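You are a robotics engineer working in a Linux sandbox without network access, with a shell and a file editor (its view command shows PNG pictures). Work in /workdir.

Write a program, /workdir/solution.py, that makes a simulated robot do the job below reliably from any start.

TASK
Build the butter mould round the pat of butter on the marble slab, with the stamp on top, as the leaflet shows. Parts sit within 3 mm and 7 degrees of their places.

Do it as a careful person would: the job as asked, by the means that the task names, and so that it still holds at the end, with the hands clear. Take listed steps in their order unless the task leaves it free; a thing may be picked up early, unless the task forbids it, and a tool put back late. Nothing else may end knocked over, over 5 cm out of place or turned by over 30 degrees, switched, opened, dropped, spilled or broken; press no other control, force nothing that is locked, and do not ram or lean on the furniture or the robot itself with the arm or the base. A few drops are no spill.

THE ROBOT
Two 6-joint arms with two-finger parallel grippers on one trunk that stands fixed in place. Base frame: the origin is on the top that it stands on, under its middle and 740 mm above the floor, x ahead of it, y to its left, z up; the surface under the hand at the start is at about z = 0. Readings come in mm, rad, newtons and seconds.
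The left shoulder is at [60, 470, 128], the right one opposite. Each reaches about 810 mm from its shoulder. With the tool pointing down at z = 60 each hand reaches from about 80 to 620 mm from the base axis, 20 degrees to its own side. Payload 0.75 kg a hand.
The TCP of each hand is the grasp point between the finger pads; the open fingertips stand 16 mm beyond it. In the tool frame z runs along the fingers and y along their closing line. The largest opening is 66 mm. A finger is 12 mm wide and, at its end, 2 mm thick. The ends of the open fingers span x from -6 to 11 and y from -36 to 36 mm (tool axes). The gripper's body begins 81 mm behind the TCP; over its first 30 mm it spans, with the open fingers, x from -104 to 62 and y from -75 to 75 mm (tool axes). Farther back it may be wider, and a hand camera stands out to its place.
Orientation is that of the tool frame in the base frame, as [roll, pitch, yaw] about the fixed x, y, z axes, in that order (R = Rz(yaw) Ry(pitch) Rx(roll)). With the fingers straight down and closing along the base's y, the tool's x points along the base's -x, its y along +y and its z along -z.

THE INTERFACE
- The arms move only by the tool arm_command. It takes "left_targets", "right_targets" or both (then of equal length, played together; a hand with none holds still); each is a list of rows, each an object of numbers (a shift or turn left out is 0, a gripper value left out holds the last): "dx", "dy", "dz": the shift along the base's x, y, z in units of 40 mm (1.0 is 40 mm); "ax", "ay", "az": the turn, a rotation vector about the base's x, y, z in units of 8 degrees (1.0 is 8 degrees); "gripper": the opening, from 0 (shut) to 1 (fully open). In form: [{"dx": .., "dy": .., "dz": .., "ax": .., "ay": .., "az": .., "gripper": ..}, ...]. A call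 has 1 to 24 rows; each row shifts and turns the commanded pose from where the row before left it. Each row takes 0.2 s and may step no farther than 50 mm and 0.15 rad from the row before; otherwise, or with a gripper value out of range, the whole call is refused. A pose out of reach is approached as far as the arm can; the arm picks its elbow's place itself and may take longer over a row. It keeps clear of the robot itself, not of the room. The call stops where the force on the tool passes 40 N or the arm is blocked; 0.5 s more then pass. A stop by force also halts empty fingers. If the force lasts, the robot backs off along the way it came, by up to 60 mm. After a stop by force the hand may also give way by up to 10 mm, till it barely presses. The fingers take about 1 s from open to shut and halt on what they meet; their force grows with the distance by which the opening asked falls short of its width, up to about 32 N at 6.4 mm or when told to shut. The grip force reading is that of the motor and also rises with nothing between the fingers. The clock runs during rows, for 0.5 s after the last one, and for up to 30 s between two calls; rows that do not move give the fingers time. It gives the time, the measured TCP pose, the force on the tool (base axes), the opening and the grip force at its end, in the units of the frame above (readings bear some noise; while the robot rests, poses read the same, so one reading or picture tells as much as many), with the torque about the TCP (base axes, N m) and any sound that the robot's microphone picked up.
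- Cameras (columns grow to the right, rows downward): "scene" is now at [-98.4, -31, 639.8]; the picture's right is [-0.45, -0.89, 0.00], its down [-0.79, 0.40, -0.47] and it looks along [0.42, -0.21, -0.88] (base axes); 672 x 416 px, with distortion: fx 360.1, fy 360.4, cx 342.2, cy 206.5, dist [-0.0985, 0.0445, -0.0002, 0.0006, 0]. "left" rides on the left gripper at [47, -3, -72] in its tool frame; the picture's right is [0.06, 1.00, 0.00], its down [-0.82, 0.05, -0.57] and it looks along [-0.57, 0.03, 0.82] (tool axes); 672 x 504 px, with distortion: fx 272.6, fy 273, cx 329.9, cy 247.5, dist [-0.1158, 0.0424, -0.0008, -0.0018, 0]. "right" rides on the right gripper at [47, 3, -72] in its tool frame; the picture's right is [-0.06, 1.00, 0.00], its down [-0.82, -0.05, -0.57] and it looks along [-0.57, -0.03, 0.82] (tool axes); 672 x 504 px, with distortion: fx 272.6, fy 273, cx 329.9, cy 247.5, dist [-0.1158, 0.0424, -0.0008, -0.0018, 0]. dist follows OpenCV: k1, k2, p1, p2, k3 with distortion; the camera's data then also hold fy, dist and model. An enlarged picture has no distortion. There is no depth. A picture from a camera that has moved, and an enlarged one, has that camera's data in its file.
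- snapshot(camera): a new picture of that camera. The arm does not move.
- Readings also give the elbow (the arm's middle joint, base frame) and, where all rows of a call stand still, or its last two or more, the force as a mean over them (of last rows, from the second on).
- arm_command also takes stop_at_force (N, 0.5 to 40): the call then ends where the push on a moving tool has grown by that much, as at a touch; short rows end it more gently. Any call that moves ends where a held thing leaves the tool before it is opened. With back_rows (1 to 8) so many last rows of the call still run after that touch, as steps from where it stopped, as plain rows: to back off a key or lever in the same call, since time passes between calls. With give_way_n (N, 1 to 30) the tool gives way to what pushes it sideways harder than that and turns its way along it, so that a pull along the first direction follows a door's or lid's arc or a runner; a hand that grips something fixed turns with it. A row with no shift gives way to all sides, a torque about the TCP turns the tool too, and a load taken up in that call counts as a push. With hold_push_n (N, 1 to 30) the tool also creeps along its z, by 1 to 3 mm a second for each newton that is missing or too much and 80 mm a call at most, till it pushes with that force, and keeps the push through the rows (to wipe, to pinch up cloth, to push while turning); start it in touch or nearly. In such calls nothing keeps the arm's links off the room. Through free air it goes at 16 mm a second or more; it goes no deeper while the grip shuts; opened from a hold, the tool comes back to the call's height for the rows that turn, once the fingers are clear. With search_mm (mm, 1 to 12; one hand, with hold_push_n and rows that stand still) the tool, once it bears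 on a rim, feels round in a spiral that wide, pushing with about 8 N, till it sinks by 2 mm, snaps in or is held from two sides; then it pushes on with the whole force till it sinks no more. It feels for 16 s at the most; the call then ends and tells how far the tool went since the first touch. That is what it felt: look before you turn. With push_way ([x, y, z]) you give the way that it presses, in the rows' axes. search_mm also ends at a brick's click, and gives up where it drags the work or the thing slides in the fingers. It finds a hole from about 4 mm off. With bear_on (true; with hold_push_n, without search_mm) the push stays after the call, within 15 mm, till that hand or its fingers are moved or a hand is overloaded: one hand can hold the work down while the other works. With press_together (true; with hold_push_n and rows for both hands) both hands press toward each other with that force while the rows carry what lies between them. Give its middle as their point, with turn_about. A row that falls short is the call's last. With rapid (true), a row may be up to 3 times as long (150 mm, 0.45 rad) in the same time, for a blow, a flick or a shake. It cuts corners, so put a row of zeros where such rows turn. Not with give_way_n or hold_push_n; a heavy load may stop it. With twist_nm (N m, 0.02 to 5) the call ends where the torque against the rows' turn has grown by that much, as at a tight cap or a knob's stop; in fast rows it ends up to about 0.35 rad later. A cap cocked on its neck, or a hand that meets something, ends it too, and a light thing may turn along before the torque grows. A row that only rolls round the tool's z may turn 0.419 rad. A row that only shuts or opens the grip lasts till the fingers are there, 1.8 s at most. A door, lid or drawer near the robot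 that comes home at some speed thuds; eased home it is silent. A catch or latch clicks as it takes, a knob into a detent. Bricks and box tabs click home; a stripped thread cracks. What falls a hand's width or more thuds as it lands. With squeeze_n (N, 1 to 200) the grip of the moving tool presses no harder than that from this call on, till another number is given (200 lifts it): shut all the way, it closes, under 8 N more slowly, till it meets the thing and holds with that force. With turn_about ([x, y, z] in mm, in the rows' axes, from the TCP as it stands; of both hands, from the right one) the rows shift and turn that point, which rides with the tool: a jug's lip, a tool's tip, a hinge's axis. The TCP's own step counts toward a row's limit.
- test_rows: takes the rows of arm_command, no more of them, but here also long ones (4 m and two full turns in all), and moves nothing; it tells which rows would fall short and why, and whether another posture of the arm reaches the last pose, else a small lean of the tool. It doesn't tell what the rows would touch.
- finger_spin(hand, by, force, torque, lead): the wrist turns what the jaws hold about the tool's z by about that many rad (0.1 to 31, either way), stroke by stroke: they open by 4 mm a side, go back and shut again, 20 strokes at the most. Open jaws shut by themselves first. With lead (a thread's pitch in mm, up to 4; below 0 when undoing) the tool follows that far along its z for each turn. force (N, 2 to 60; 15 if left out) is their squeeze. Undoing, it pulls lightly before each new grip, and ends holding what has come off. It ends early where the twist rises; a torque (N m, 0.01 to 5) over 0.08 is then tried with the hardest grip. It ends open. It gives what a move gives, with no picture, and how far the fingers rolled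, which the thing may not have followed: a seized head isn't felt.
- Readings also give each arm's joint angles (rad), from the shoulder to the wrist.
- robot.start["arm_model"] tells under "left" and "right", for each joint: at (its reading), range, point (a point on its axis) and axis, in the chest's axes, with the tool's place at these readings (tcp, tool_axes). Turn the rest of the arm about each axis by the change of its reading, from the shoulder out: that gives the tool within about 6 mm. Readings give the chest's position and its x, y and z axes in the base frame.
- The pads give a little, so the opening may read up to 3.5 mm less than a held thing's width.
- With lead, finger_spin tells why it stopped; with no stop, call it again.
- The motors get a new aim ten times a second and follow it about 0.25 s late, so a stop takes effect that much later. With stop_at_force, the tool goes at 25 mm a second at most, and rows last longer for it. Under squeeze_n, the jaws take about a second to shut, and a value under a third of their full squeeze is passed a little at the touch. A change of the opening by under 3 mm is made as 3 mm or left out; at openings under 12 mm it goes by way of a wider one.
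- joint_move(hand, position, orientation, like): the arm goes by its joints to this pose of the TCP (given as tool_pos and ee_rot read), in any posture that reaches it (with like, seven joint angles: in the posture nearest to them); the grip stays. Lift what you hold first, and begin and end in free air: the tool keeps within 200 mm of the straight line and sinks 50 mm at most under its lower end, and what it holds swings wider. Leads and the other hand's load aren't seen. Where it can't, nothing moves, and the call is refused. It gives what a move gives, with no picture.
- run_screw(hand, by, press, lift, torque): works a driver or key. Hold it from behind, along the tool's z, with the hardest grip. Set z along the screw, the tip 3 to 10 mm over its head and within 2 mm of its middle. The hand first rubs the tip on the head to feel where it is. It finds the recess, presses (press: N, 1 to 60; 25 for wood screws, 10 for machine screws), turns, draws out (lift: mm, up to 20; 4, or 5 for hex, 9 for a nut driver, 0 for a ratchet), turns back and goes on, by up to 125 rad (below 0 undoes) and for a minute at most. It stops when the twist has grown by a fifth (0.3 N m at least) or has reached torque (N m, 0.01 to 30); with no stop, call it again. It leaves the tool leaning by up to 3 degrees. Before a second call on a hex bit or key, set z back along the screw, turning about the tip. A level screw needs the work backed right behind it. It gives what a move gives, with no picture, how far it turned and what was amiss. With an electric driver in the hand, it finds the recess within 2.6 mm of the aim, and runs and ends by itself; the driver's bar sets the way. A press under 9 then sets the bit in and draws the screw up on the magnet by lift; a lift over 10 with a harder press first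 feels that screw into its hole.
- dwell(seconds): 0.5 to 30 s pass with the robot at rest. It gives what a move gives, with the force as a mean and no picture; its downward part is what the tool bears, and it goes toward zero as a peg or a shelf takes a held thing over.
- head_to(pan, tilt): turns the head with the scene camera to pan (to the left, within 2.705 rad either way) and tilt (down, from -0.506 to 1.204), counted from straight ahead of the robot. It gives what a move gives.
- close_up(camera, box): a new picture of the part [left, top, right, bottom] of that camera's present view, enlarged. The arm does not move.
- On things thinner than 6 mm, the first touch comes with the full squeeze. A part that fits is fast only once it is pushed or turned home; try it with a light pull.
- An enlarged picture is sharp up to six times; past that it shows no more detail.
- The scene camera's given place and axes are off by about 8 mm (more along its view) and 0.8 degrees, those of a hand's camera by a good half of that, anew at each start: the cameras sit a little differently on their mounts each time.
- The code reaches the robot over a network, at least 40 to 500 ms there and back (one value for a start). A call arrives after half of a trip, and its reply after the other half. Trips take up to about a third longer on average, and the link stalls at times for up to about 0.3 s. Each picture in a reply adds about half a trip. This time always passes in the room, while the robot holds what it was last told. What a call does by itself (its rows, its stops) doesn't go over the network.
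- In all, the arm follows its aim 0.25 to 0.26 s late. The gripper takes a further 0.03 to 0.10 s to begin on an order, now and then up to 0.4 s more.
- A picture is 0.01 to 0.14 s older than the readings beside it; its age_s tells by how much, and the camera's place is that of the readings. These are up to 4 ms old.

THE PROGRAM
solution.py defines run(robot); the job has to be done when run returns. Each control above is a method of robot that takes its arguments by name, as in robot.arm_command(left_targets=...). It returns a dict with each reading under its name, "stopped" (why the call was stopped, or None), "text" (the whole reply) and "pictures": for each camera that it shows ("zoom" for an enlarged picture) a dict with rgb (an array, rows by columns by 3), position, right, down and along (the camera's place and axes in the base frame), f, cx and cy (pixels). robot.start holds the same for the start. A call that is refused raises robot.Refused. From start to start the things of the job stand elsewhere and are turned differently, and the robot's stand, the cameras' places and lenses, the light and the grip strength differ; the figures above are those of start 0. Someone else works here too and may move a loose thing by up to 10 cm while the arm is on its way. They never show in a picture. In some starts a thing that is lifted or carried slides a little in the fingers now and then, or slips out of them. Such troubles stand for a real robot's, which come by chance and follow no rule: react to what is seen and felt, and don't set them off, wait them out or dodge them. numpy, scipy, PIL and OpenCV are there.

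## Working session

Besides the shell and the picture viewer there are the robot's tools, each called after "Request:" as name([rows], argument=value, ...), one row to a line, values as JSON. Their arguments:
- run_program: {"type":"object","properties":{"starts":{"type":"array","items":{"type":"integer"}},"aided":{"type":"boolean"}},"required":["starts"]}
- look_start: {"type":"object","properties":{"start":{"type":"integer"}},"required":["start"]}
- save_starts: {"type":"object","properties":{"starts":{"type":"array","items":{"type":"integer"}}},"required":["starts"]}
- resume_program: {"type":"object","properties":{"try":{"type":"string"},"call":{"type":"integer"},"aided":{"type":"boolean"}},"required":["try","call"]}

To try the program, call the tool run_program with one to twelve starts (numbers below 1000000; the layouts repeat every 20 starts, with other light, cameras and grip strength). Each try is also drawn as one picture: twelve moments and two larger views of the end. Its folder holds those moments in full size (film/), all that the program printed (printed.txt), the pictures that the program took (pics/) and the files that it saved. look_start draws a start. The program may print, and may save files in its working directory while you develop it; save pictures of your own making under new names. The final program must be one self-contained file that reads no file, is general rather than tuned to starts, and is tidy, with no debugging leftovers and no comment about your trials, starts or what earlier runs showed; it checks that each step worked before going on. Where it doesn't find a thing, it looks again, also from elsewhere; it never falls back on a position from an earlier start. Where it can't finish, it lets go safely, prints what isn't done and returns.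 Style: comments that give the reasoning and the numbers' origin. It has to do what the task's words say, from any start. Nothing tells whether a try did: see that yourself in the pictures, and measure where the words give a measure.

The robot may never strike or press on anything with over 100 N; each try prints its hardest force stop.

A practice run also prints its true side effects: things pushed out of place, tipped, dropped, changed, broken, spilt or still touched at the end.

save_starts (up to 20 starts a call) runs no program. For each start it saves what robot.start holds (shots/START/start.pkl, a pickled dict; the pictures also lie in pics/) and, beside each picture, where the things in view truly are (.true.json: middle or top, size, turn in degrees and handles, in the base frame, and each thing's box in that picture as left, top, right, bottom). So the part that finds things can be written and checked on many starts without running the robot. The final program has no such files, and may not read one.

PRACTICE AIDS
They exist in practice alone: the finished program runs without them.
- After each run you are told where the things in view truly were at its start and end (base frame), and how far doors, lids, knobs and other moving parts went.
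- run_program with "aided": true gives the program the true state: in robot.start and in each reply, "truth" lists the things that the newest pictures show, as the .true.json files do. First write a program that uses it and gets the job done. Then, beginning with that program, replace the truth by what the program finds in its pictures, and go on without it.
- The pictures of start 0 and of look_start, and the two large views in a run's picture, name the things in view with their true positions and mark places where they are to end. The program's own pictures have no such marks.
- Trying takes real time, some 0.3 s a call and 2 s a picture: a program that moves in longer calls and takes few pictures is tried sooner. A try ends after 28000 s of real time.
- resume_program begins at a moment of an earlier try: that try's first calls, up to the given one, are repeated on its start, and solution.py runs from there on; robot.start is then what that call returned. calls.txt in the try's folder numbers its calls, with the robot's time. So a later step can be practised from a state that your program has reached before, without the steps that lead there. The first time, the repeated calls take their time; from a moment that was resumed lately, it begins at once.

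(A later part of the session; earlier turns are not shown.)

```bash
cd /workdir; grep -n "marks\|PLAN\|PUT\|SETBACK\|AGAIN\|seat\|entry" runs/020_start3/log.txt | cut -c1-200
```

```text
18:[15] marks [-2.16  5.33]
19:[15] marks [-2.41  5.72]
20:[15] PLAN pat of butter left 0.3 True 45 [219.02   9.83  24.  ] 
34:[30] PLAN pat of butter left 0.3 True 45 [218.74  11.04  23.99] held
52:[49] PUT pat of butter [ 0.41  0.69  0.27  0.22  0.15 -0.34] pat [ 0.41  0.69 24.27]
53:[49] PLAN long side right 0.6 True 11 [188.54   6.69  14.01] 
68:[66] PLAN long side right 0.3 True 11 [188.52   6.61  14.01] held
83:[80] entry 2 [-5.25  1.28 14.93 11.67  4.77  0.04] past [-6.39 -1.98] depth 1.5 [0. 0. 0.]
85:[83] entry 2 [-4.97 -0.11 13.06 11.31  5.83 -0.03] past [-5.91 -0.02] depth 4.5 [ 0.   -1.92 -1.  ]
88:[87] entry 3 [ 0.58  0.06  9.63  0.45  6.38 -0.12] past [ 0.01 -0.2 ] depth 7.5 [ 0.   -0.96 -0.  ]
92:[90] entry 4 [ 0.73 -0.16  2.28  0.38  1.48 -0.06] past [-0.05 -0.02] depth 6.0 [ 0.   -0.48 -0.  ]
94:[93] seat -1.5 [ 0.05  0.13  0.61 -0.04 -0.11 -0.38] [-2.4 -6.4  3.7] 9.9
96:[98] PUT long side [ 0.95 -0.14  0.2  -0.18  0.01 -0.27] pat [ 0.22  0.74 24.28]
97:[98] PLAN long side right 0.7 True 11 [249.23  12.84  14.08] 
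110:[114] PLAN long side right 0.7 True 11 [249.25  12.95  14.08] held
126:[130] entry 2 [ 4.71 -0.23 13.69 11.22 -6.1  -0.16] past [-5.68 -0.21] depth 4.1 [0. 0. 0.]
129:[134] entry 3 [-0.81  0.64 12.77  0.09 -6.69  0.59] past [-0.14 -0.28] depth 4.7 [0. 0. 0.]
133:[137] entry 4 [-0.63  0.16  4.51 -0.04 -2.36  0.15] past [-0.1 -0.3] depth 2.9 [0. 0. 0.]
135:[140] seat -1.5 [ 0.19  0.36  0.59  0.14 -0.43  0.07] [-3.2 -6.8  0.1] 9.9
137:[145] PUT long side [-0.5   0.55  0.01  0.3   0.09  0.04] pat [ 0.49  0.06 24.39]
138:[145] PLAN short end left 0.2 True 8 [214.35  54.49  24.17] 
153:[162] PLAN short end left 0.1 True 8 [214.36  54.63  24.12] held
165:[173] entry 2 [ 0.51  2.4  49.21 -6.8  -0.35  0.42] past [0.   2.13] depth 6.1 [0. 0. 0.]
167:[176] entry 2 [ 0.44 -3.24 48.65 -9.08 -0.59  0.7 ] past [ 0.   -3.16] depth 7.8 [ 0.  -2.5  0. ]
169:[179] entry 2 [ 0.07 -1.27 47.73 -7.49 -0.29  0.27] past [-0.   -1.27] depth 7.9 [0. 0. 0.]
171:[182] entry 3 [-0.18 -4.74 47.98 -7.74  0.2   0.7 ] past [-0.   -4.75] depth 0.2 [0. 0. 0.]
173:[185] entry 3 [-0.62 -5.8  45.64 -9.87  0.48  0.32] past [-0.   -5.09] depth 1.5 [ 0.   2.5 -1. ]
176:[188] seat 25 [-0.65  6.89 24.72 -2.1  -0.61  1.27] [-4.1  4.9  7.8] 7.0
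183:[191] seat -1 [-1.08  4.67 15.53 -7.29 -0.31  4.59] [-4.9  7.6 21. ] 7.0
186:[194] seat -4 [-1.26  6.21 13.8  -2.26 -0.1   4.76] [-9.1 15.5 24. ] 7.5
189:[197] seat -7 [-2.04  6.07 11.67 -0.58  0.25  2.91] [-9.5 16.8 24. ] 7.8
190:[197] SETBACK the short end does not go all the way down
199:[205] PLAN short end left 1.3 True 8 [223.53 -35.11  23.93] held
210:[216] entry 2 [-1.15  1.05 51.31 -7.95 -0.09  0.39] past [-0.    0.61] depth 4.6 [0. 0. 0.]
213:[219] entry 3 [-0.43 -0.04 43.58 -2.24 -0.26 -0.19] past [-0.   -0.48] depth 7.3 [0. 0. 0.]
217:[222] seat 25 [ 2.44 -0.26 31.95  0.18 -1.25  0.02] [-0.5  0.1  8.2] 6.7
220:[225] seat -1 [ 2.96  9.18 12.83  0.85 -1.52  0.94] [ 1.8 -1.  11.1] 6.7
222:[228] seat -4 [ 3.41  9.97 11.98  1.26 -1.92  0.77] [ 1.6 -3.8 16. ] 6.7
224:[231] seat -7 [ 3.54 10.28 11.66  1.36 -2.09  1.85] [ 0.6 -1.6 18.7] 6.7
225:[231] SETBACK the short end does not go all the way down
233:[240] PLAN short end left 1.1 False 8 [300. 200.   0.] held
251:[256] SETBACK not seen where expected: short end
258:[265] PLAN short end left 0.2 True 8 [214.49  54.43  24.16] 
277:[286] PLAN short end left 0.6 True 8 [223.15 -35.06  23.97] held
293:[302] entry 2 [ 0.25  1.29 50.89 -7.94 -0.02  0.28] past [0.   0.91] depth 5.0 [0. 0. 0.]
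296:[305] entry 3 [-0.34 -1.45 46.04 -2.86  0.05 -0.56] past [-0.   -1.92] depth 4.5 [0. 0. 0.]
299:[308] seat 25 [-1.51 -0.27 35.46  2.19  0.53  0.3 ] [ 1.3 -3.4  9.4] 6.7
304:[311] SETBACK not seen where expected: short end
311:[319] PLAN short end left 0.6 True 8 [223.43 -35.14  24.02] held
324:[332] entry 2 [ 0.35  0.78 54.31 -7.51 -0.2  -0.75] past [ 0.   -0.09] depth 1.4 [0. 0. 0.]
328:[335] SETBACK not seen where expected: short end
336:[344] PLAN short end left 0.2 False 8 [340. 200.   0.] held
366:[371] SETBACK the short end does not get to where it should
397:[391] PLAN short end left 0.2 True 8 [214.37  54.45  24.19] 
410:[406] PLAN short end left 0.1 True 8 [214.15  54.45  24.17] held
421:[416] entry 2 [-1.06  0.88 55.63 -7.3   0.55 -0.38] past [-0.   -0.15] depth -0.0 [0. 0. 0.]
423:[419] entry 2 [-0.36  0.72 52.18 -7.93  0.53  0.  ] past [-0.    0.16] depth 3.7 [ 0.   -0.46 -1.  ]
427:[422] entry 3 [ 0.11 -4.08 40.43 -6.07 -0.13 -0.02] past [ 0.   -3.49] depth 8.6 [ 0.   -0.23 -0.  ]
430:[425] seat 25 [ 0.07  0.93 23.39  1.02 -0.02 -0.37] [ 0.4 -1.7  1.4] 6.7
433:[428] seat -1 [ 0.64 -4.87 -0.84 -5.07 -0.08 -0.33] [ 2.3 -2.2  3.1] 6.7
435:[433] PUT short end [ 1.3  -0.45 -0.17 -0.23 -0.09  0.18] pat [-1.35  0.1  24.52]
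436:[433] PLAN short end left 2.2 True 8 [223.33 -35.23  24.03] 
450:[450] PLAN short end left 1.1 True 8 [223.36 -34.47  24.03] held
462:[461] entry 2 [ 0.08 -0.53 49.6  -7.81  0.02  0.14] past [ 0.   -0.75] depth 6.2 [0. 0. 0.]
464:[464] entry 3 [ 0.38  0.62 47.25 -1.3  -0.13  0.85] past [-0.   -0.07] depth 4.1 [0. 0. 0.]
467:[467] seat 25 [ 0.21 -2.25 25.78 -2.49  0.33 -0.26] [-0.4  1.4  1.5] 6.7
470:[470] seat -1 [ 0.38  1.04  2.12  0.06 -0.01 -0.22] [ 1.  -0.2  2.6] 6.7
473:[473] seat -4 [ 0.5   0.28  0.07 -0.25 -0.09  0.15] [ 0.8 -3.4  7.8] 6.7
475:[478] PUT short end [ 0.22  0.   -0.15  0.16  0.03 -0.06] pat [-1.69 -0.3  24.42]
476:[478] PLAN stamp right 0.4 True 27 [218.76   9.65  60.09] 
490:[495] PLAN stamp right 0.3 True 27 [217.97  10.07  60.09] held
500:[505] entry 2 [-0.32  1.58 30.01  0.48  4.54  0.54] past [-1.2  0. ] depth 3.2 [0. 0. 0.]
502:[508] entry 3 [ 1.13 -1.76 23.69 -1.96 -0.76  0.49] past [ 0.05 -0.  ] depth 5.0 [0. 0. 0.]
508:[515] entry 2 [-0.96  0.48 16.95 -3.51  0.58 -0.55] past [-0.   -0.53] depth 0.5 [0. 0. 0.]
510:[518] entry 2 [-2.05  0.94 15.36 -4.44  1.08 -0.06] past [-0.    0.06] depth 2.5 [ 0.    0.04 -1.  ]
513:[521] entry 3 [-0.86 -0.66  9.37 -0.95 -0.02 -0.01] past [-0.   -1.55] depth 6.2 [ 0.    0.02 -0.  ]
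521:[530] SETBACK not seen where expected: stamp
```

```bash
cd /workdir; cat /tmp/rd.py; sed -n 205,226p runs/020_start3/log.txt | cut -c1-260; python3 /tmp/rd.py 020_start3 205 232 left
```

```text
import sys; sys.path.insert(0,'/workdir/dev')
from rec import load
import numpy as np
np.set_printoptions(precision=3,suppress=True,linewidth=220)
L=load(f'/workdir/runs/{sys.argv[1]}/rec.pkl'); a=sys.argv[4]
for i in range(int(sys.argv[2]),int(sys.argv[3])+1):
    n,k,r=L[i]
    if n in('snapshot','close_up'): continue
    rows=k.get(a+'_targets') or []
    tot=np.array([sum(x.get(c,0) for x in rows) for c in ('dx','dy','dz','ax','ay','az')])*[40,40,40,8,8,8]
    print(i,n,len(rows),tot.round(1),[x['gripper'] for x in rows if 'gripper' in x],'->',r['t'],r[a+'_tool_pos'],np.array(r[a+'_joint angles']),r[a+'_width'],r[a+'_force'],r['stopped'],[kk for kk in r if 'sound' in kk and r[kk]] and r.get('sound'))
[212]       TRUTH short mould end [177.0, 228.0, 41.0] yaw -79.0 tilt 0
[212]       TRUTH short mould end [221.0, -33.0, 127.0] yaw 94.0 tilt 51
[212] steer [ 0.04 -0.81 -1.51 -0.5   0.42 -0.32]
[216]   look left surprise [-0.51 -0.3   0.03  0.15  0.09 -0.  ] slab:66/66,62/67 block:31/35,0/0 block:23/34,23/30 side:0/0,33/34 side:44/44,2/3 end:21/29,0/2 butter:17/19,27/30 stamp:0/0,3/3 
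[216]       TRUTH short mould end [224.0, -31.0, 119.0] yaw 95.0 tilt 50
[216] entry 2 [-1.15  1.05 51.31 -7.95 -0.09  0.39] past [-0.    0.61] depth 4.6 [0. 0. 0.]
[219]   look left surprise [ 0.14 -0.09 -0.11  0.05  0.06  0.01] slab:64/64,47/47 block:32/37,0/0 block:19/31,15/18 side:1/1,7/7 side:45/45,0/0 end:19/26,0/0 butter:18/25,0/0 
[219]       TRUTH short mould end [218.0, -32.0, 111.0] yaw 95.0 tilt 44
[219] entry 3 [-0.43 -0.04 43.58 -2.24 -0.26 -0.19] past [-0.   -0.48] depth 7.3 [0. 0. 0.]
[222]   look left surprise [-0.17  0.18  0.9  -0.02 -0.04 -0.04] slab:66/66,42/43 block:36/37,0/0 block:18/20,12/12 side:0/6,1/2 side:52/52,0/0 end:17/22,0/0 butter:27/27,0/0 
[222]       TRUTH short mould end [177.0, 228.0, 41.0] yaw -79.0 tilt 0
[222]       TRUTH short mould end [216.0, -34.0, 100.0] yaw 95.0 tilt 42
[222] seat 25 [ 2.44 -0.26 31.95  0.18 -1.25  0.02] [-0.5  0.1  8.2] 6.7
[225]   look left surprise [-0.46  0.19 -0.16 -0.01  0.06  0.11] slab:33/45,40/43 block:37/40,0/0 block:12/13,12/12 side:1/7,1/2 side:62/67,0/0 end:3/7,0/0 butter:29/30,0/0 
[225]       TRUTH short mould end [226.0, -33.0, 83.0] yaw 96.0 tilt 48
[225] seat -1 [ 2.96  9.18 12.83  0.85 -1.52  0.94] [ 1.8 -1.  11.1] 6.7
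[228]   look left surprise [-0.04  0.2  -0.24  0.02  0.   -0.03] slab:32/44,43/43 block:37/40,0/0 block:12/12,12/12 side:2/8,1/2 side:52/69,0/0 end:3/6,0/0 butter:30/30,0/0 
[228] seat -4 [ 3.41  9.97 11.98  1.26 -1.92  0.77] [ 1.6 -3.8 16. ] 6.7
[231]   look left surprise [-0.07  0.04  0.02 -0.02  0.06  0.06] slab:32/44,41/42 block:39/40,0/0 block:11/11,12/12 side:1/7,2/2 side:61/71,0/0 end:3/6,0/0 butter:29/30,0/0 
[231] seat -7 [ 3.54 10.28 11.66  1.36 -2.09  1.85] [ 0.6 -1.6 18.7] 6.7
[231] SETBACK the short end does not go all the way down
[233] route 0 0 0.12 6.1 [26, 40]
206 arm_command 24 [ -59.  -432.8  -69.9   36.9   -3.9 -155.8] [] -> 339.3 [226.0, -22.4, 161.5] [ 1.426  0.625  0.     0.941 -0.489  1.639 -1.672] 6.7 [-1.2, 8.8, -2.8] None []
207 arm_command 3 [-7.5 -6.3 -2.9  0.8 -0.3 -2.4] [] -> 340.8 [220.9, -30.2, 158.5] [ 1.44   0.653  0.     0.906 -0.494  1.644 -1.702] 6.7 [0.1, 9.2, -1.3] None []
210 arm_command 8 [  9.7   0.5 -15.   -2.2   8.4   3.2] [] -> 345.2 [228.2, -29.5, 143.2] [ 1.379  0.67   0.     0.887 -0.358  1.635 -1.705] 6.7 [-1.9, 9.4, -1.9] None []
213 arm_command 6 [-1.7  2.1  3.9 -1.2 -1.2  0.2] [] -> 348.9 [229.1, -28.5, 136.0] [ 1.379  0.661  0.     0.929 -0.361  1.6   -1.686] 6.7 [2.9, -10.6, -0.1] None []
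214 arm_command 3 [ 4.6  1.2 -1.   0.  -0.   0.3] [] -> 350.5 [231.2, -28.0, 135.2] [ 1.377  0.661  0.     0.932 -0.367  1.599 -1.686] 6.7 [-0.3, -4.0, -0.8] None []
217 arm_command 16 [-9.4 -2.6 -7.7  0.5 -6.4 -0.7] [] -> 356.4 [224.3, -29.5, 127.8] [ 1.428  0.651  0.     1.004 -0.475  1.548 -1.613] 6.7 [0.7, -3.5, -0.9] None []
220 arm_command 8 [ -2.   -0.6 -32.    1.6  -1.8   0.2] [] -> 360.5 [221.6, -31.4, 117.7] [ 1.449  0.654  0.     1.047 -0.522  1.508 -1.562] 6.7 [-0.5, 0.1, 8.2] None []
223 arm_command 9 [ -0.5   0.4 -24.3   0.5  -0.2  -0.7] [] -> 364.8 [231.7, -30.5, 99.1] [ 1.433  0.668  0.     1.089 -0.536  1.452 -1.536] 6.7 [1.8, -1.0, 11.1] None []
226 arm_command 3 [ 4.2  1.6 -2.5  0.1  0.2 -0.2] [] -> 367.9 [232.2, -30.5, 98.0] [ 1.435  0.663  0.     1.103 -0.543  1.436 -1.531] 6.7 [1.6, -3.8, 16.0] None []
229 arm_command 3 [ 0.1  0.  -3.2 -0.   0.  -0.2] [] -> 371.0 [232.4, -30.5, 97.7] [ 1.433  0.66   0.     1.11  -0.543  1.428 -1.529] 6.7 [0.6, -1.6, 18.7] None []
232 dwell 0 [0 0 0 0 0 0] [] -> 375.6 [232.4, -30.7, 97.4] [ 1.433  0.66   0.     1.112 -0.543  1.426 -1.531] 6.7 [-0.1, -1.8, 17.0] None []
```

```bash
cd /workdir; for d in runs/019_*; do echo $d; grep -n "seat 25" -A6 $d/log.txt | grep seat | cut -c1-120; done
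```

```text
runs/019_start0
420:[493] seat 25 [-0.45  2.45 25.69  0.33  0.24 -0.03] [ 0.4 -0.7  2.4] 6.8
423-[496] seat -1 [-0.41  1.27 -0.14 -0.06  0.12  0.11] [-1.1  1.   3.7] 6.8
459:[537] seat 25 [ 0.54 -0.57 26.82 -1.23 -0.57 -0.7 ] [ 5.2  5.5 -0.1] 6.8
462-[540] seat -1 [ 0.19 -0.41  0.99  0.05 -0.21  0.26] [ 0.7 -1.8  3.4] 6.8
runs/019_start1
170:[177] seat 25 [ 0.12  1.04 24.69 -0.49  0.21  0.39] [0.1 0.5 1.3] 7.0
174-[180] seat -1 [ 0.38 -0.14 -0.14 -1.24 -0.1  -0.41] [-0.5 -0.5  6.7] 7.0
208:[216] seat 25 [-0.91 -2.64 29.2  -0.47 -0.83 -0.05] [  2.4 -11.8   0.1] 7.0
211-[219] seat -1 [-0.61 -1.73  6.1   0.05 -1.39  0.99] [ 3.1 -7.6  7.1] 7.2
213-[222] seat -4 [ 0.12 -2.3   1.78 -0.74 -1.39  0.08] [ 1.5 -5.8  6.4] 7.2
runs/019_start11
269:[279] seat 25 [-0.6   0.48 23.32 -0.82 -0.17 -0.77] [0.6 1.5 1.8] 6.8
272-[282] seat -1 [-0.21  0.62  0.03 -0.29 -0.48  0.77] [-0.4  2.1  4.9] 6.8
304:[317] seat 25 [-0.34 -0.6  28.22 -0.63 -0.22  0.1 ] [0.1 1.2 1.2] 6.8
307-[320] seat -1 [-0.39  0.34  2.81  0.11 -0.16 -0.12] [ 1.5 -0.7  2.2] 6.8
310-[323] seat -4 [-0.36  1.14  0.14  0.5   0.31  0.4 ] [ 2.7 -1.4  9.8] 6.8
runs/019_start13
185:[194] seat 25 [ 0.22 -0.53 23.77 -2.47 -0.39 -0.9 ] [-1.3  2.2 -0.1] 6.8
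188-[197] seat -1 [-0.5  -0.67  4.38 -1.04 -0.26 -0.64] [-1.2  4.6 11.8] 6.8
190-[200] seat -4 [-0.71 -0.78  3.33  0.64 -0.05 -0.76] [-1.3  4.4 12.3] 7.0
277:[287] seat 25 [ 0.15  1.38 27.37 -0.15 -0.08  0.38] [-0.8 -0.3  1.6] 6.8
281-[290] seat -1 [-0.53 -1.59 -0.21 -1.64  0.4  -0.05] [ 0.4 -0.3  8.4] 6.8
314:[325] seat 25 [-0.35 -1.43 27.41 -0.92 -0.73 -0.45] [  2.8 -11.4   2. ] 6.8
317-[328] seat -1 [ 0.01 -1.91  3.51 -2.24 -1.05 -0.3 ] [ 1.5 -5.1  5.4] 6.8
319-[331] seat -4 [ 0.2  -1.23  1.48 -0.12 -1.24 -0.51] [ 2.2 -9.6  2.2] 6.8
runs/019_start14
185:[190] seat 25 [-0.16 -0.32 27.17  0.52 -0.74  0.12] [ 3.  -9.5  0.6] 7.1
189-[193] seat -1 [-0.31 -1.05  5.01 -0.62 -0.09 -0.13] [ 1.9 -5.5  0.6] 7.1
191-[196] seat -4 [-0.41 -1.35 -0.62 -0.25  0.46  0.63] [ 0.8 -5.3 -0.9] 7.1
230:[238] seat 25 [ 0.29  0.24 24.28 -0.45 -0.03 -0.08] [-2.  -2.7  1.1] 7.1
234-[241] seat -1 [-0.07 -0.22 -0.4   0.9  -0.07  0.12] [-0.5  0.1  6.4] 7.1
runs/019_start2
458:[531] seat 25 [ 0.18 -2.76 24.29 -0.05  0.05  0.32] [ 4.  -9.9  0. ] 7.0
462-[534] seat -1 [ 0.35 -1.23  0.49  0.28  0.08 -0.39] [ 1.3 -4.   5.4] 7.0
495:[570] seat 25 [-0.55  0.49 23.2  -0.28  0.15 -0.19] [0.2 0.2 1.9] 7.0
499-[573] seat -1 [-0.49 -0.05 -0.27 -0.07  0.21 -0.39] [-3.6 -4.2  4.9] 7.0
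runs/019_start3
runs/019_start4
385:[462] seat 25 [ 0.34 -0.69 23.34  0.07  0.09 -0.07] [ 1.9 -9.   0.6] 7.0
389-[465] seat -1 [ 0.31 -1.49  0.41 -0.25  0.15 -0.47] [ 1.6 -0.7  7.3] 7.0
426:[504] seat 25 [-0.12  1.14 24.08 -0.31 -0.32  0.21] [-0.4  3.   0.2] 7.0
429-[507] seat -1 [-0.22 -0.39  0.24 -0.14 -0.12  0.08] [ 1.7 -1.6  4.8] 7.0
runs/019_start5
169:[175] seat 25 [ 0.38  0.42 23.89  0.07 -0.82  0.01] [-0.9  0.5  1.7] 6.8
173-[178] seat -1 [-0.43 -0.41 -0.24  0.19 -0.2   0.31] [ 1.2 -0.7  9.2] 6.8
206:[215] seat 25 [ 0.09  0.12 26.39 -0.85  0.25  0.09] [ 0.7 -0.7  2.9] 6.8
210-[218] seat -1 [ 0.4  -0.58  0.81  0.97  0.21 -0.42] [ 0.7 -0.1  2. ] 6.8
runs/019_start6
runs/019_start7
178:[191] seat 25 [ 0.29  0.67 27.03 -0.15 -0.11  0.  ] [-3.9  6.  -1. ] 6.8
182-[194] seat -1 [ 0.18  0.9   0.18  0.33 -0.48  0.2 ] [ 1.3 -2.8  5.7] 6.8
221:[235] seat 25 [ 0.24  0.32 24.51  0.06  0.44  0.28] [ 0.3 -0.1  2. ] 6.8
224-[238] seat -1 [ 0.4   0.21 -0.76  1.15 -0.03  0.13] [-1.5 -2.4  9.2] 6.8
runs/019_start9
241:[272] seat 25 [ 0.43 -1.71 28.11 -0.97 -0.42 -0.32] [-1.7  3.8  0. ] 6.9
245-[275] seat -1 [ 0.93 -0.49  1.71  0.28 -0.21  1.58] [-0.7  1.6  0.6] 6.9
247-[278] seat -4 [ 0.5  -0.6  -0.17  0.25 -0.18  0.27] [ 0.5 -0.8  7.1] 6.9
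284:[319] seat 25 [-0.29 -1.14 20.88 -0.46  0.36 -0.16] [-1.6  2.9  0.2] 6.9
288-[322] seat -1 [ 0.02 -1.61 -0.11 -0.07  0.02  0.41] [ 4.  -3.8  7.6] 6.9
```

```bash
cd /workdir; sed -n 150,198p runs/020_start3/log.txt | cut -c1-230; python3 /tmp/rd.py 020_start3 160 198 left; ls runs/020_start3 | head -80 | tr '\n' ' '
```

```text
[162]   look left surprise [ 0.23 -0.48 -0.54 -0.13  0.06 -0.12] slab:28/32,52/52 block:25/40,72/85 side:15/15,0/0 side:20/20,0/0 end:31/31,40/40 end:34/34,34/35 butter:21/21,0/0 
[162]       TRUTH short mould end [188.0, 174.0, 84.0] yaw -79.0 tilt 0
[162] in hand [ 0.08 -0.02  0.3   0.05  0.12  0.12]
[162] PLAN short end left 0.1 True 8 [214.36  54.63  24.12] held
[162] route 30 0 0.12 6.6 [30, 33]
[165]   look left surprise [-0.33  0.17  0.15 -0.06 -0.05  0.04] slab:85/88,110/114 block:18/18,42/44 block:17/38,25/32 side:72/76,43/43 side:29/31,46/47 end:22/22,8/8 end:41/41,0/0 butter:24/24,32/32 
[165]       TRUTH short mould end [217.0, 58.0, 135.0] yaw -84.0 tilt 1
[166]     move [-1.83  0.85  4.05  0.23  0.32  0.24]
[167]     move [-0.44  0.07 -0.71 -0.06  0.24  0.04]
[169]   look left surprise [-0.09  0.09 -0.12  0.07 -0.04  0.04] slab:50/50,115/117 block:17/20,34/34 block:33/45,20/25 side:52/54,49/49 side:30/32,31/31 end:23/23,9/9 end:22/24,0/0 butter:26/26,28/28 
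[169]       TRUTH short mould end [177.0, 228.0, 41.0] yaw -79.0 tilt 0
[169]       TRUTH short mould end [211.0, 56.0, 117.0] yaw -84.0 tilt 9
[169] steer [-0.35 -0.18 -0.53 -0.44  0.24  0.03]
[173]   look left surprise [ 0.18  0.2   0.42  0.06 -0.03 -0.05] slab:54/54,116/119 block:14/15,30/30 block:33/45,16/23 side:59/60,48/49 side:26/27,15/15 end:24/24,4/5 end:22/24,0/0 butter:26/26,29/31 
[173]       TRUTH short mould end [209.0, 56.0, 106.0] yaw -83.0 tilt 8
[173] entry 2 [ 0.51  2.4  49.21 -6.8  -0.35  0.42] past [0.   2.13] depth 6.1 [0. 0. 0.]
[176]   look left surprise [-0.2  -0.04 -0.17 -0.05  0.09  0.02] slab:85/88,114/118 block:14/17,31/31 block:33/46,19/24 side:58/61,49/50 side:28/30,14/14 end:24/24,5/5 end:20/21,0/0 butter:28/28,28/31 
[176] entry 2 [ 0.44 -3.24 48.65 -9.08 -0.59  0.7 ] past [ 0.   -3.16] depth 7.8 [ 0.  -2.5  0. ]
[179]   look left surprise [-0.25 -0.28 -0.09  0.    0.05  0.01] slab:84/89,116/120 block:13/15,30/30 block:30/46,16/23 side:59/61,46/50 side:27/28,16/16 end:23/23,4/6 end:18/20,0/0 butter:27/27,29/31 
[179] entry 2 [ 0.07 -1.27 47.73 -7.49 -0.29  0.27] past [-0.   -1.27] depth 7.9 [0. 0. 0.]
[182]   look left surprise [ 0.25  0.21  0.06  0.   -0.06  0.01] slab:55/55,117/120 block:10/10,32/32 block:30/46,20/25 side:56/58,48/49 side:22/24,34/34 end:29/31,14/15 end:20/22,0/0 butter:25/25,28/28 
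[182] entry 3 [-0.18 -4.74 47.98 -7.74  0.2   0.7 ] past [-0.   -4.75] depth 0.2 [0. 0. 0.]
[185]   look left surprise [ 0.17 -0.29 -0.06 -0.09  0.04 -0.04] slab:99/100,122/126 block:5/6,31/31 block:28/43,19/24 side:52/55,49/50 side:14/15,37/37 end:32/32,14/16 end:24/24,0/0 butter:19/19,29/29 
[185] entry 3 [-0.62 -5.8  45.64 -9.87  0.48  0.32] past [-0.   -5.09] depth 1.5 [ 0.   2.5 -1. ]
[188]   look left surprise [-0.14  0.11  0.11  0.06 -0.02  0.11] slab:87/87,127/137 block:0/0,17/17 block:24/43,11/17 side:89/91,51/53 side:3/11,14/39 end:16/23,8/8 end:23/23,0/0 butter:11/11,29/29 
[188]       TRUTH short mould end [213.0, 55.0, 91.0] yaw -83.0 tilt 30
[188] seat 25 [-0.65  6.89 24.72 -2.1  -0.61  1.27] [-4.1  4.9  7.8] 7.0
[191]   look left surprise [-0.19  0.1   0.28  0.07  0.05 -0.01] slab:89/118,82/91 block:0/0,16/16 block:28/51,12/17 side:6/70,16/54 side:2/13,12/38 end:14/20,6/6 end:16/16,0/0 butter:31/31,29/29 ABSENT long side long side
[191]       TRUTH long mould side [255.0, 15.0, 45.0] yaw 96.0 tilt 13
[191]       TRUTH short mould end [177.0, 228.0, 41.0] yaw -79.0 tilt 0
[191]       TRUTH long mould side [185.0, 8.0, 45.0] yaw -84.0 tilt 10
[191]       TRUTH short mould end [214.0, 54.0, 82.0] yaw -81.0 tilt 43
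[191]   look left surprise [-0.07  0.1   0.33  0.06 -0.03 -0.02] slab:112/116,83/91 block:0/0,16/16 block:28/51,12/17 side:75/76,42/44 side:8/10,38/38 end:14/14,8/13 end:16/16,0/0 butter:31/31,30/30 
[191] seat -1 [-1.08  4.67 15.53 -7.29 -0.31  4.59] [-4.9  7.6 21. ] 7.0
[194]   look left surprise [ 0.04  0.35 -0.16 -0.06  0.15  0.04] slab:40/44,88/92 block:0/0,16/16 block:34/51,12/17 side:64/73,43/51 side:0/7,11/40 end:11/13,9/15 end:16/16,0/0 butter:30/31,31/31 ABSENT long side
[194]   look left surprise [-0.04  0.46 -0.15 -0.02  0.19  0.04] slab:39/41,84/93 block:0/0,16/16 block:33/51,12/17 side:73/73,41/43 side:8/8,37/37 end:9/12,9/15 end:16/16,0/0 butter:31/31,31/31 
[194] seat -4 [-1.26  6.21 13.8  -2.26 -0.1   4.76] [-9.1 15.5 24. ] 7.5
[197]   look left surprise [-0.12 -0.13  0.3  -0.06 -0.06  0.06] slab:39/50,90/93 block:0/0,16/16 block:32/53,13/17 side:64/73,43/51 side:0/7,10/42 end:12/12,9/13 end:15/15,0/0 butter:30/31,33/33 ABSENT long side
[197]   look left surprise [-0.2  -0.07  0.27 -0.03 -0.02  0.05] slab:39/41,85/94 block:0/0,16/16 block:33/53,13/17 side:74/75,41/42 side:9/9,39/39 end:11/11,9/10 end:15/15,0/0 butter:30/31,32/32 
[197] seat -7 [-2.04  6.07 11.67 -0.58  0.25  2.91] [-9.5 16.8 24. ] 7.8
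[197] SETBACK the short end does not go all the way down
[199] route 0 0 0.12 5.4 [22, 40]
[202] fit slab(131, 138) long side(49, 50) long side(59, 59) pat of butter(39, 39)
[202]       TRUTH long mould side [250.0, 15.0, 45.0] yaw 96.0 tilt 0
[202]       TRUTH long mould side [190.0, 8.0, 45.0] yaw -84.0 tilt 0
[202]       TRUTH short mould end [294.0, 400.0, 223.0] yaw -107.0 tilt 71
[203] fit long block(118, 124)
[204] fit small block(102, 118) short end(55, 55)
[205] fit stamp(105, 106)
160 arm_command 9 [ 0.9  0.1 45.8 -0.8 -0.1 -0.2] [] -> 263.9 [196.0, 180.6, 109.8] [ 1.145 -0.033  0.     2.018 -0.021  1.18   1.333] 6.7 [0.5, -0.9, -2.6] None []
163 arm_command 10 [  27.4 -116.4   45.5    1.9    0.5   -4.7] [] -> 268.6 [225.5, 63.2, 162.1] [ 1.196  0.314  0.     1.37  -0.024  1.499  1.299] 6.7 [-1.9, 4.4, 0.3] None []
166 arm_command 8 [-10.4  -1.3  -6.4  -1.4  -9.7   1.1] [] -> 273.2 [214.5, 59.2, 149.0] [ 1.29   0.283  0.     1.468 -0.176  1.386  1.44 ] 6.7 [1.4, -3.5, -0.7] None []
167 arm_command 4 [ 3.1  2.4 -3.7  0.3 -0.1  0.2] [] -> 274.9 [215.5, 60.6, 144.4] [ 1.29   0.283  0.     1.485 -0.182  1.37   1.44 ] 6.7 [1.1, -6.5, 0.1] None []
170 arm_command 6 [ -0.9  -0.7 -19.    1.4   1.2   0.1] [] -> 278.7 [215.3, 60.8, 134.2] [ 1.286  0.297  0.     1.497 -0.176  1.356  1.44 ] 6.7 [-0.4, -0.3, 1.6] None []
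171 arm_command 3 [-3.9 -1.1 -1.  -0.  -0.  -0.3] [] -> 280.2 [213.5, 60.4, 133.5] [ 1.29   0.297  0.     1.501 -0.176  1.354  1.447] 6.7 [0.8, -1.9, 1.1] None []
174 arm_command 4 [ 3.8  0.4  0.4  0.4 -1.4 -0.2] [] -> 283.6 [216.6, 60.7, 133.0] [ 1.292  0.298  0.     1.503 -0.195  1.349  1.452] 6.7 [0.3, -1.3, 1.5] None []
177 arm_command 5 [-1.6  0.7 -0.1 -0.4  1.5 -0.3] [] -> 287.3 [215.9, 60.8, 131.6] [ 1.288  0.297  0.     1.506 -0.183  1.342  1.435] 6.7 [1.6, -3.5, 6.7] None []
180 arm_command 14 [ 6.7 -0.4 -5.5 -0.7  5.6 -0.1] [] -> 292.7 [220.0, 61.7, 131.3] [ 1.234  0.302  0.     1.492 -0.08   1.349  1.353] 6.7 [-1.2, 3.4, 7.5] None []
183 arm_command 14 [-1.4 -0.2 -1.2 -0.9  5.8 -0.5] [] -> 298.0 [219.1, 61.9, 128.2] [1.189 0.318 0.    1.478 0.026 1.37  1.279] 6.7 [-1.9, 3.6, 6.6] None []
186 arm_command 11 [  4.5   0.7 -18.   -1.1   9.7   0.3] [] -> 302.8 [214.9, 60.2, 111.1] [1.122 0.375 0.    1.461 0.195 1.401 1.178] 7.0 [-4.1, 4.9, 7.8] None []
189 arm_command 9 [  0.1   1.2 -24.9  -0.9   2.5  -0.8] [] -> 307.1 [214.9, 59.6, 98.9] [1.101 0.387 0.    1.494 0.246 1.361 1.14 ] 7.0 [-4.9, 7.6, 21.0] None []
192 arm_command 10 [ 3.9 -2.3 -3.2 -1.6  7.8 -2.9] [] -> 312.6 [216.8, 59.5, 95.4] [1.045 0.438 0.    1.452 0.363 1.435 1.028] 7.5 [-9.1, 15.5, 24.0] None []
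195 arm_command 6 [-1.3 -0.7 -4.2 -0.5  2.8 -2.2] [] -> 317.3 [218.8, 59.8, 92.8] [1.025 0.466 0.    1.433 0.401 1.466 0.974] 7.8 [-9.5, 16.8, 24.0] None []
198 dwell 0 [0 0 0 0 0 0] [] -> 322.7 [219.2, 60.0, 91.3] [1.023 0.471 0.    1.431 0.401 1.468 0.969] 8.1 [-8.3, 13.9, 23.2] None []
calls.txt dbg_011_001_fit.jpg dbg_012_002_fit.jpg dbg_013_003_fit.jpg dbg_014_004_fit.jpg dbg_015_005_fit.jpg dbg_019_006_look.jpg dbg_022_007_look.jpg dbg_025_008_look.jpg dbg_030_009_look.jpg dbg_033_010_look.jpg dbg_036_011_look.jpg dbg_042_012_look.jpg dbg_045_013_look.jpg dbg_049_014_look.jpg dbg_054_015_look.jpg dbg_057_016_look.jpg dbg_061_017_look.jpg dbg_066_018_look.jpg dbg_069_019_look.jpg dbg_073_020_look.jpg dbg_076_021_look.jpg dbg_080_022_look.jpg dbg_083_023_look.jpg dbg_087_024_look.jpg dbg_090_025_look.jpg dbg_093_026_look.jpg dbg_098_027_look.jpg dbg_103_028_look.jpg dbg_106_029_look.jpg dbg_109_030_look.jpg dbg_114_031_look.jpg dbg_118_032_look.jpg dbg_122_033_look.jpg dbg_126_034_look.jpg dbg_130_035_look.jpg dbg_134_036_look.jpg dbg_137_037_look.jpg dbg_140_038_look.jpg dbg_145_039_look.jpg dbg_150_040_look.jpg dbg_153_041_look.jpg dbg_157_042_look.jpg dbg_162_043_look.jpg dbg_165_044_look.jpg dbg_169_045_look.jpg dbg_173_046_look.jpg dbg_176_047_look.jpg dbg_179_048_look.jpg dbg_182_049_look.jpg dbg_185_050_look.jpg dbg_188_051_look.jpg dbg_191_052_look.jpg dbg_191_053_look.jpg dbg_194_054_look.jpg dbg_194_055_look.jpg dbg_197_056_look.jpg dbg_197_057_look.jpg dbg_202_058_fit.jpg dbg_203_059_fit.jpg dbg_204_060_fit.jpg dbg_205_061_fit.jpg dbg_209_062_look.jpg dbg_212_063_look.jpg dbg_216_064_look.jpg dbg_219_065_look.jpg dbg_222_066_look.jpg dbg_225_067_look.jpg dbg_228_068_look.jpg dbg_231_069_look.jpg dbg_237_070_fit.jpg dbg_238_071_fit.jpg dbg_239_072_fit.jpg dbg_240_073_fit.jpg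 dbg_243_074_look.jpg dbg_246_075_look.jpg dbg_249_076_look.jpg dbg_252_077_look.jpg dbg_256_078_look.jpg dbg_256_079_look.jpg 
```

```bash
cd /workdir/runs/020_start3; python3 -c "
import cv2,numpy as np
ims=[cv2.imread(f) for f in ['dbg_179_048_look.jpg','dbg_185_050_look.jpg','dbg_188_051_look.jpg','dbg_212_063_look.jpg']]
print([i.shape for i in ims])
cv2.imwrite('/tmp/v.jpg',np.vstack(ims[:2])); cv2.imwrite('/tmp/v2.jpg',np.vstack(ims[2:]))"
```

```text
[(504, 1344, 3), (504, 1344, 3), (504, 1344, 3), (504, 1344, 3)]
```

View /tmp/v.jpg

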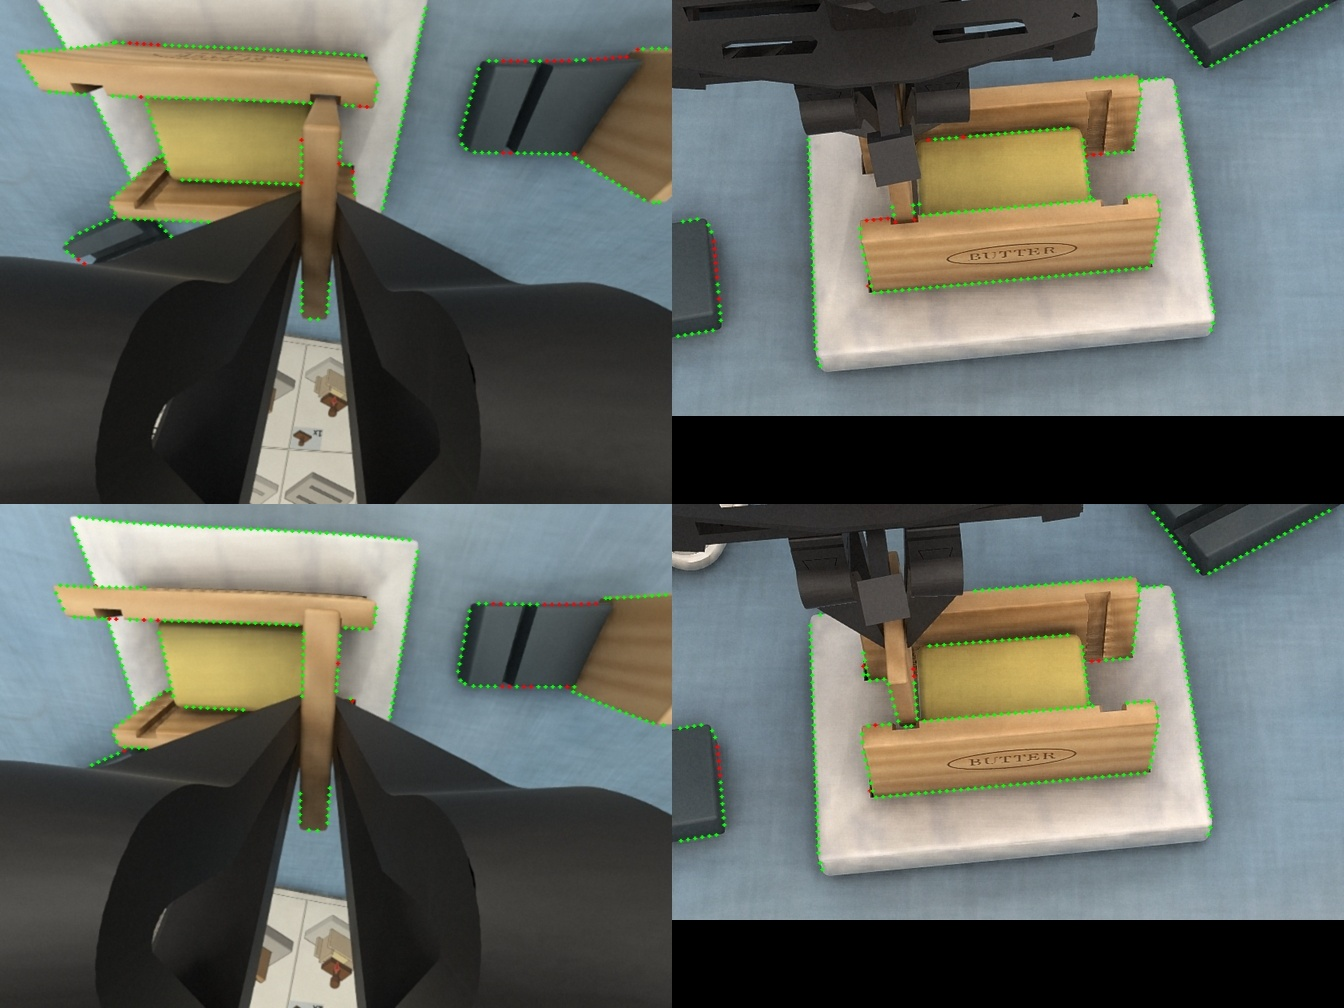

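View /tmp/v2.jpg

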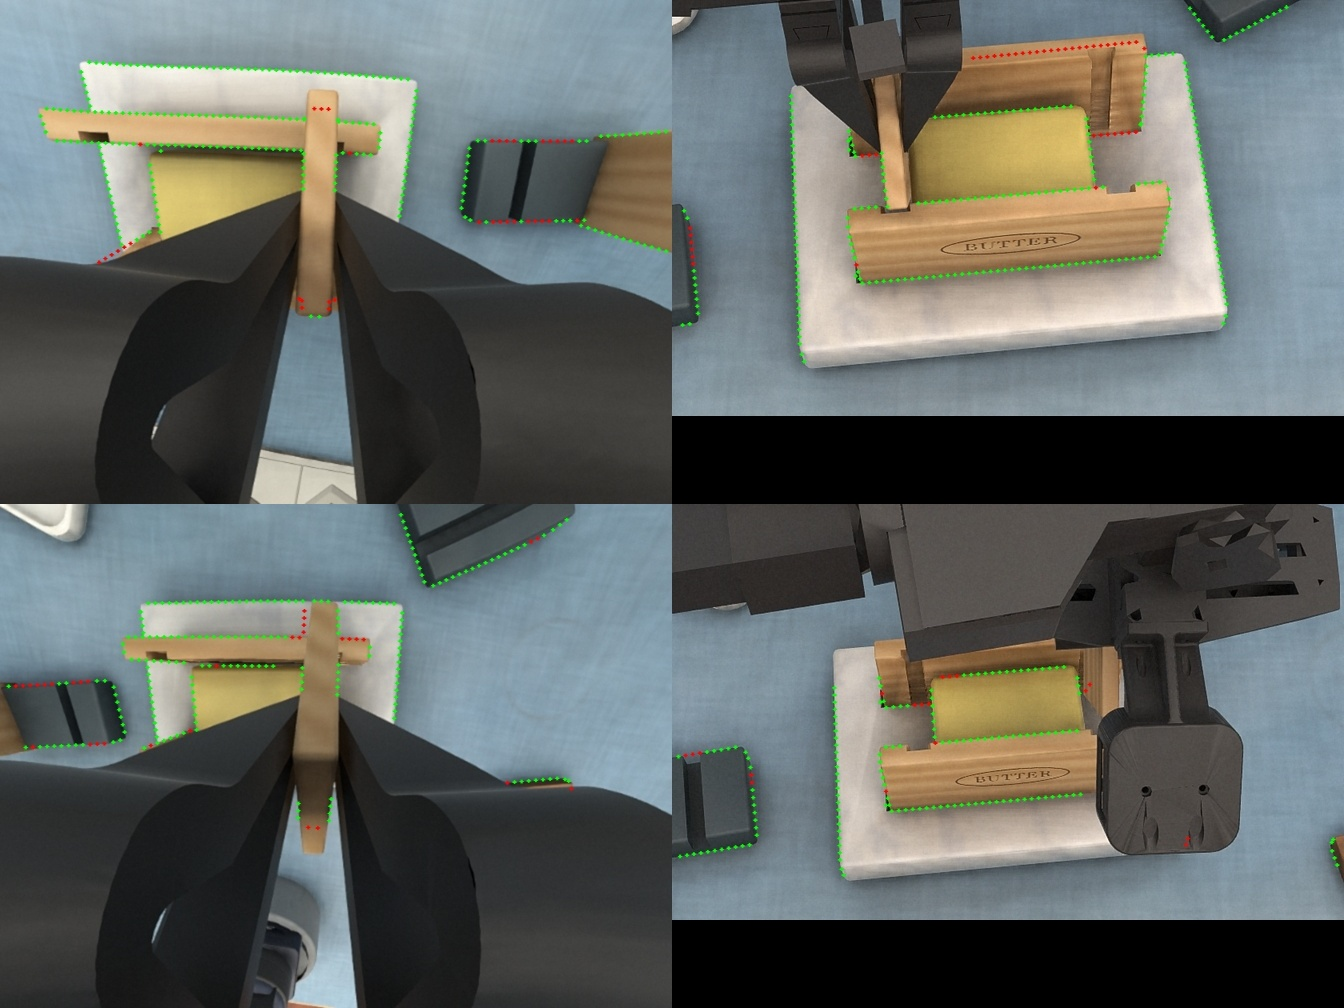

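```bash
cd /workdir; sed -n 163,196p runs/020_start15/log.txt | cut -c1-230; python3 /tmp/rd.py 020_start15 180 216 left; cd runs/020_start15; python3 -c "
import cv2,numpy as np,glob
ims=[cv2.imread(glob.glob(f'dbg_{n}_*')[0]) for n in (202,214)]
cv2.imwrite('/tmp/v.jpg',np.vstack(ims[:2]))"
```

```text
[182]       TRUTH short mould end [260.0, 132.0, 82.0] yaw -109.0 tilt 0
[182] in hand [ 0.87 -0.1  -0.9  -0.13 -0.54  0.15]
[182] PLAN short end left 0.6 True 8 [281.73 -20.9   24.13] held
[182] route 30 100 0.12 5.2 [29, 33]
[186]   look left surprise [ 0.33  1.57 -0.38  0.05  0.3   0.12] slab:81/83,107/109 block:33/44,31/33 side:33/38,29/29 side:17/19,43/44 end:26/27,33/33 end:26/28,0/0 butter:14/18,11/11 
[186]       TRUTH short mould end [273.0, -23.0, 134.0] yaw 92.0 tilt 3
[187]     move [-0.34  0.41 -0.36  0.18  0.18  0.32]
[189]   look left surprise [ 0.07 -0.2  -0.21  0.02 -0.06 -0.15] slab:89/89,111/114 block:37/50,30/32 side:39/40,27/27 side:18/20,45/46 end:27/27,33/33 end:29/29,10/10 butter:15/19,16/17 stamp:2/3,0/0 
[189]       TRUTH short mould end [278.0, -21.0, 117.0] yaw 92.0 tilt 8
[189]       TRUTH short mould end [243.0, 81.0, 41.0] yaw -109.0 tilt 0
[189] steer [-0.67 -0.11  0.05 -0.8   0.32  0.4 ]
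[193]   look left surprise [ 0.13 -0.02  0.18 -0.02 -0.02  0.06] slab:88/88,109/113 block:36/51,30/32 side:39/40,27/27 side:14/16,44/46 end:24/25,33/33 end:28/29,7/10 butter:9/16,16/17 
[193] entry 2 [ 1.4   2.09 54.26 -7.37 -0.55 -0.01] past [0.   1.23] depth 1.4 [0. 0. 0.]
[196]   look left surprise [-0.08  0.04 -0.03  0.07  0.05 -0.06] slab:91/93,107/109 block:38/53,27/30 side:41/42,27/27 side:16/19,45/46 end:26/26,35/35 end:28/28,7/10 butter:9/18,16/16 stamp:2/2,0/0 
[196]       TRUTH short mould end [276.0, -21.0, 109.0] yaw 91.0 tilt 8
[196] entry 2 [ 0.2  -2.32 52.67 -8.49 -0.61 -0.13] past [ 0.   -2.91] depth 3.5 [ 0.   -2.25  0.  ]
[199]   look left surprise [ 0.   -0.05  0.   -0.02 -0.07 -0.  ] slab:90/91,107/109 block:36/52,28/30 side:42/43,27/27 side:15/18,44/46 end:26/26,35/35 end:27/29,8/10 butter:12/18,16/16 
[199] entry 2 [-0.12 -0.48 51.74 -7.82 -0.29 -0.78] past [ 0.   -0.99] depth 4.1 [0.   0.25 0.  ]
[202]   look left surprise [ 0.18 -0.17 -0.04  0.01 -0.05  0.03] slab:85/85,112/113 block:33/51,25/26 side:38/45,27/28 side:10/11,32/32 end:22/22,25/25 end:27/28,0/0 butter:12/16,16/16 
[202]       TRUTH short mould end [274.0, -19.0, 101.0] yaw 92.0 tilt 1
[202] entry 3 [ 0.22 -0.12 43.94 -1.49 -0.08 -0.1 ] past [ 0.  -0.7] depth 7.3 [0.   0.12 0.  ]
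[205]   look left surprise [-0.11  0.03  0.35  0.06  0.    0.01] slab:93/96,113/115 block:36/53,26/27 side:81/88,14/15 side:9/9,26/29 end:20/20,17/17 end:29/29,0/0 butter:12/17,20/20 
[205]       TRUTH short mould end [271.0, -18.0, 85.0] yaw 91.0 tilt 1
[205]       TRUTH short mould end [243.0, 81.0, 41.0] yaw -109.0 tilt 0
[205] seat 25 [-1.02 -4.82 27.47 -2.72 -0.86  0.02] [  3.6 -10.9   2.1] 6.7
[208]   look left surprise [ 0.05 -0.04 -0.11 -0.06  0.14 -0.14] slab:102/102,102/103 block:33/53,20/25 side:98/106,15/16 side:7/8,31/33 end:24/24,10/10 end:20/24,0/0 butter:11/15,9/9 
[208]       TRUTH short mould end [271.0, -19.0, 63.0] yaw 91.0 tilt 3
[208] seat -1 [-0.11 -4.14  5.22 -0.93 -1.14 -0.69] [ 2.8 -8.1 -1.4] 6.7
[211]   look left surprise [-0.45 -0.2  -0.04  0.08  0.02 -0.03] slab:102/104,99/100 block:34/52,19/25 side:105/107,15/16 side:7/8,32/33 end:25/25,10/10 end:18/23,0/0 butter:14/16,9/9 
[211] seat -4 [-0.03 -5.56  3.29 -2.14 -1.07 -0.73] [  2.7 -10.2   2. ] 6.7
[214]   look left surprise [ 0.19  0.06 -0.06  0.02  0.04  0.01] slab:102/103,100/101 block:29/47,18/24 side:77/77,15/16 side:7/8,30/33 end:26/26,8/8 end:21/21,0/0 butter:39/39,7/7 
[214] seat -7 [ 0.78 -4.86  2.48 -0.6  -1.09 -1.19] [ 1.5 -8.7  4.6] 6.7
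[214] SETBACK the short end does not go all the way down
[216] route 0 0 0.12 6.1 [21, 40]
180 arm_command 9 [ 0.8 -0.9 46.8 -0.6 -0.7  0.3] [] -> 226.0 [262.9, 130.4, 110.6] [1.004 0.229 0.    1.672 0.059 1.312 0.656] 6.7 [0.8, -0.8, -2.7] None []
183 arm_command 24 [   1.9 -141.7   53.8    1.3   -4.5 -157.4] [] -> 233.1 [265.1, -12.4, 168.8] [ 1.206  0.654  0.     0.789 -0.099  1.716 -1.88 ] 6.7 [-2.6, 7.8, -3.7] None []
184 arm_command 3 [  3.9 -11.5  -6.6   0.2  -0.1  -2.5] [] -> 234.3 [269.8, -24.7, 162.6] [ 1.206  0.726  0.     0.684 -0.099  1.745 -1.929] 6.7 [-3.9, 10.0, -2.9] None []
187 arm_command 8 [ 8.2  5.9 -5.3 -4.1  7.4  0.5] [] -> 237.6 [278.1, -21.2, 145.8] [ 1.138  0.721  0.     0.744  0.038  1.695 -1.967] 6.7 [4.6, -10.9, 2.5] None []
190 arm_command 6 [-2.  -0.4 -8.3 -0.1 -1.2 -0.2] [] -> 240.3 [278.4, -20.6, 138.0] [ 1.14   0.71   0.     0.792  0.031  1.653 -1.972] 6.7 [4.4, -11.3, 2.0] None []
191 arm_command 3 [ 4.7 -0.6  2.2 -0.5 -0.3 -0. ] [] -> 241.5 [279.9, -22.3, 139.4] [ 1.14   0.702  0.     0.801  0.028  1.635 -1.972] 6.7 [3.0, -5.5, -0.5] None []
194 arm_command 3 [-6.6  0.  -2.9  0.4  0.9 -0.2] [] -> 243.5 [276.5, -21.1, 137.6] [ 1.143  0.7    0.     0.81   0.035  1.639 -1.974] 6.7 [3.8, -9.2, 1.9] None []
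197 arm_command 3 [  4.2  -0.9 -11.8   1.7  -0.2  -0.1] [] -> 245.5 [277.8, -20.8, 136.8] [ 1.143  0.707  0.     0.801  0.024  1.648 -1.974] 6.7 [-4.8, 8.6, -2.5] None []
200 arm_command 15 [-8.1  2.5  3.4 -0.8 -6.6  0.8] [] -> 249.9 [271.4, -20.0, 129.0] [ 1.192  0.653  0.     0.925 -0.075  1.545 -1.922] 6.7 [4.2, -11.2, 0.7] None []
203 arm_command 8 [ -2.2   1.8 -19.    0.   -1.2  -0.5] [] -> 252.9 [267.8, -18.5, 113.4] [ 1.204  0.625  0.     1.028 -0.094  1.45  -1.908] 6.7 [3.6, -10.9, 2.1] None []
206 arm_command 9 [ -0.5  -0.3 -24.9   0.1  -2.5  -0.4] [] -> 256.2 [266.3, -18.9, 90.9] [ 1.222  0.62   0.     1.114 -0.136  1.353 -1.883] 6.7 [2.8, -8.1, -1.4] None []
209 arm_command 4 [-0.4  0.2 -3.2  0.1 -0.6  0. ] [] -> 258.4 [266.3, -19.2, 89.2] [ 1.225  0.62   0.     1.122 -0.147  1.344 -1.878] 6.7 [2.7, -10.2, 2.0] None []
212 arm_command 5 [-0.1 -0.1 -2.8 -0.  -1.7 -0.1] [] -> 260.8 [264.9, -19.7, 87.6] [ 1.239  0.613  0.     1.143 -0.178  1.319 -1.857] 6.7 [1.5, -8.7, 4.6] None []
215 dwell 0 [0 0 0 0 0 0] [] -> 264.2 [264.9, -19.6, 87.7] [ 1.239  0.611  0.     1.145 -0.18   1.318 -1.857] 6.7 [1.6, -7.6, 3.6] None []
216 arm_command 13 [-5.  -0.1 81.3 -1.5  0.2 -1.2] [] -> 267.4 [262.6, -17.1, 159.2] [ 1.239  0.571  0.     0.976 -0.168  1.524 -1.909] 6.7 [0.0, 0.2, -2.3] None []
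```

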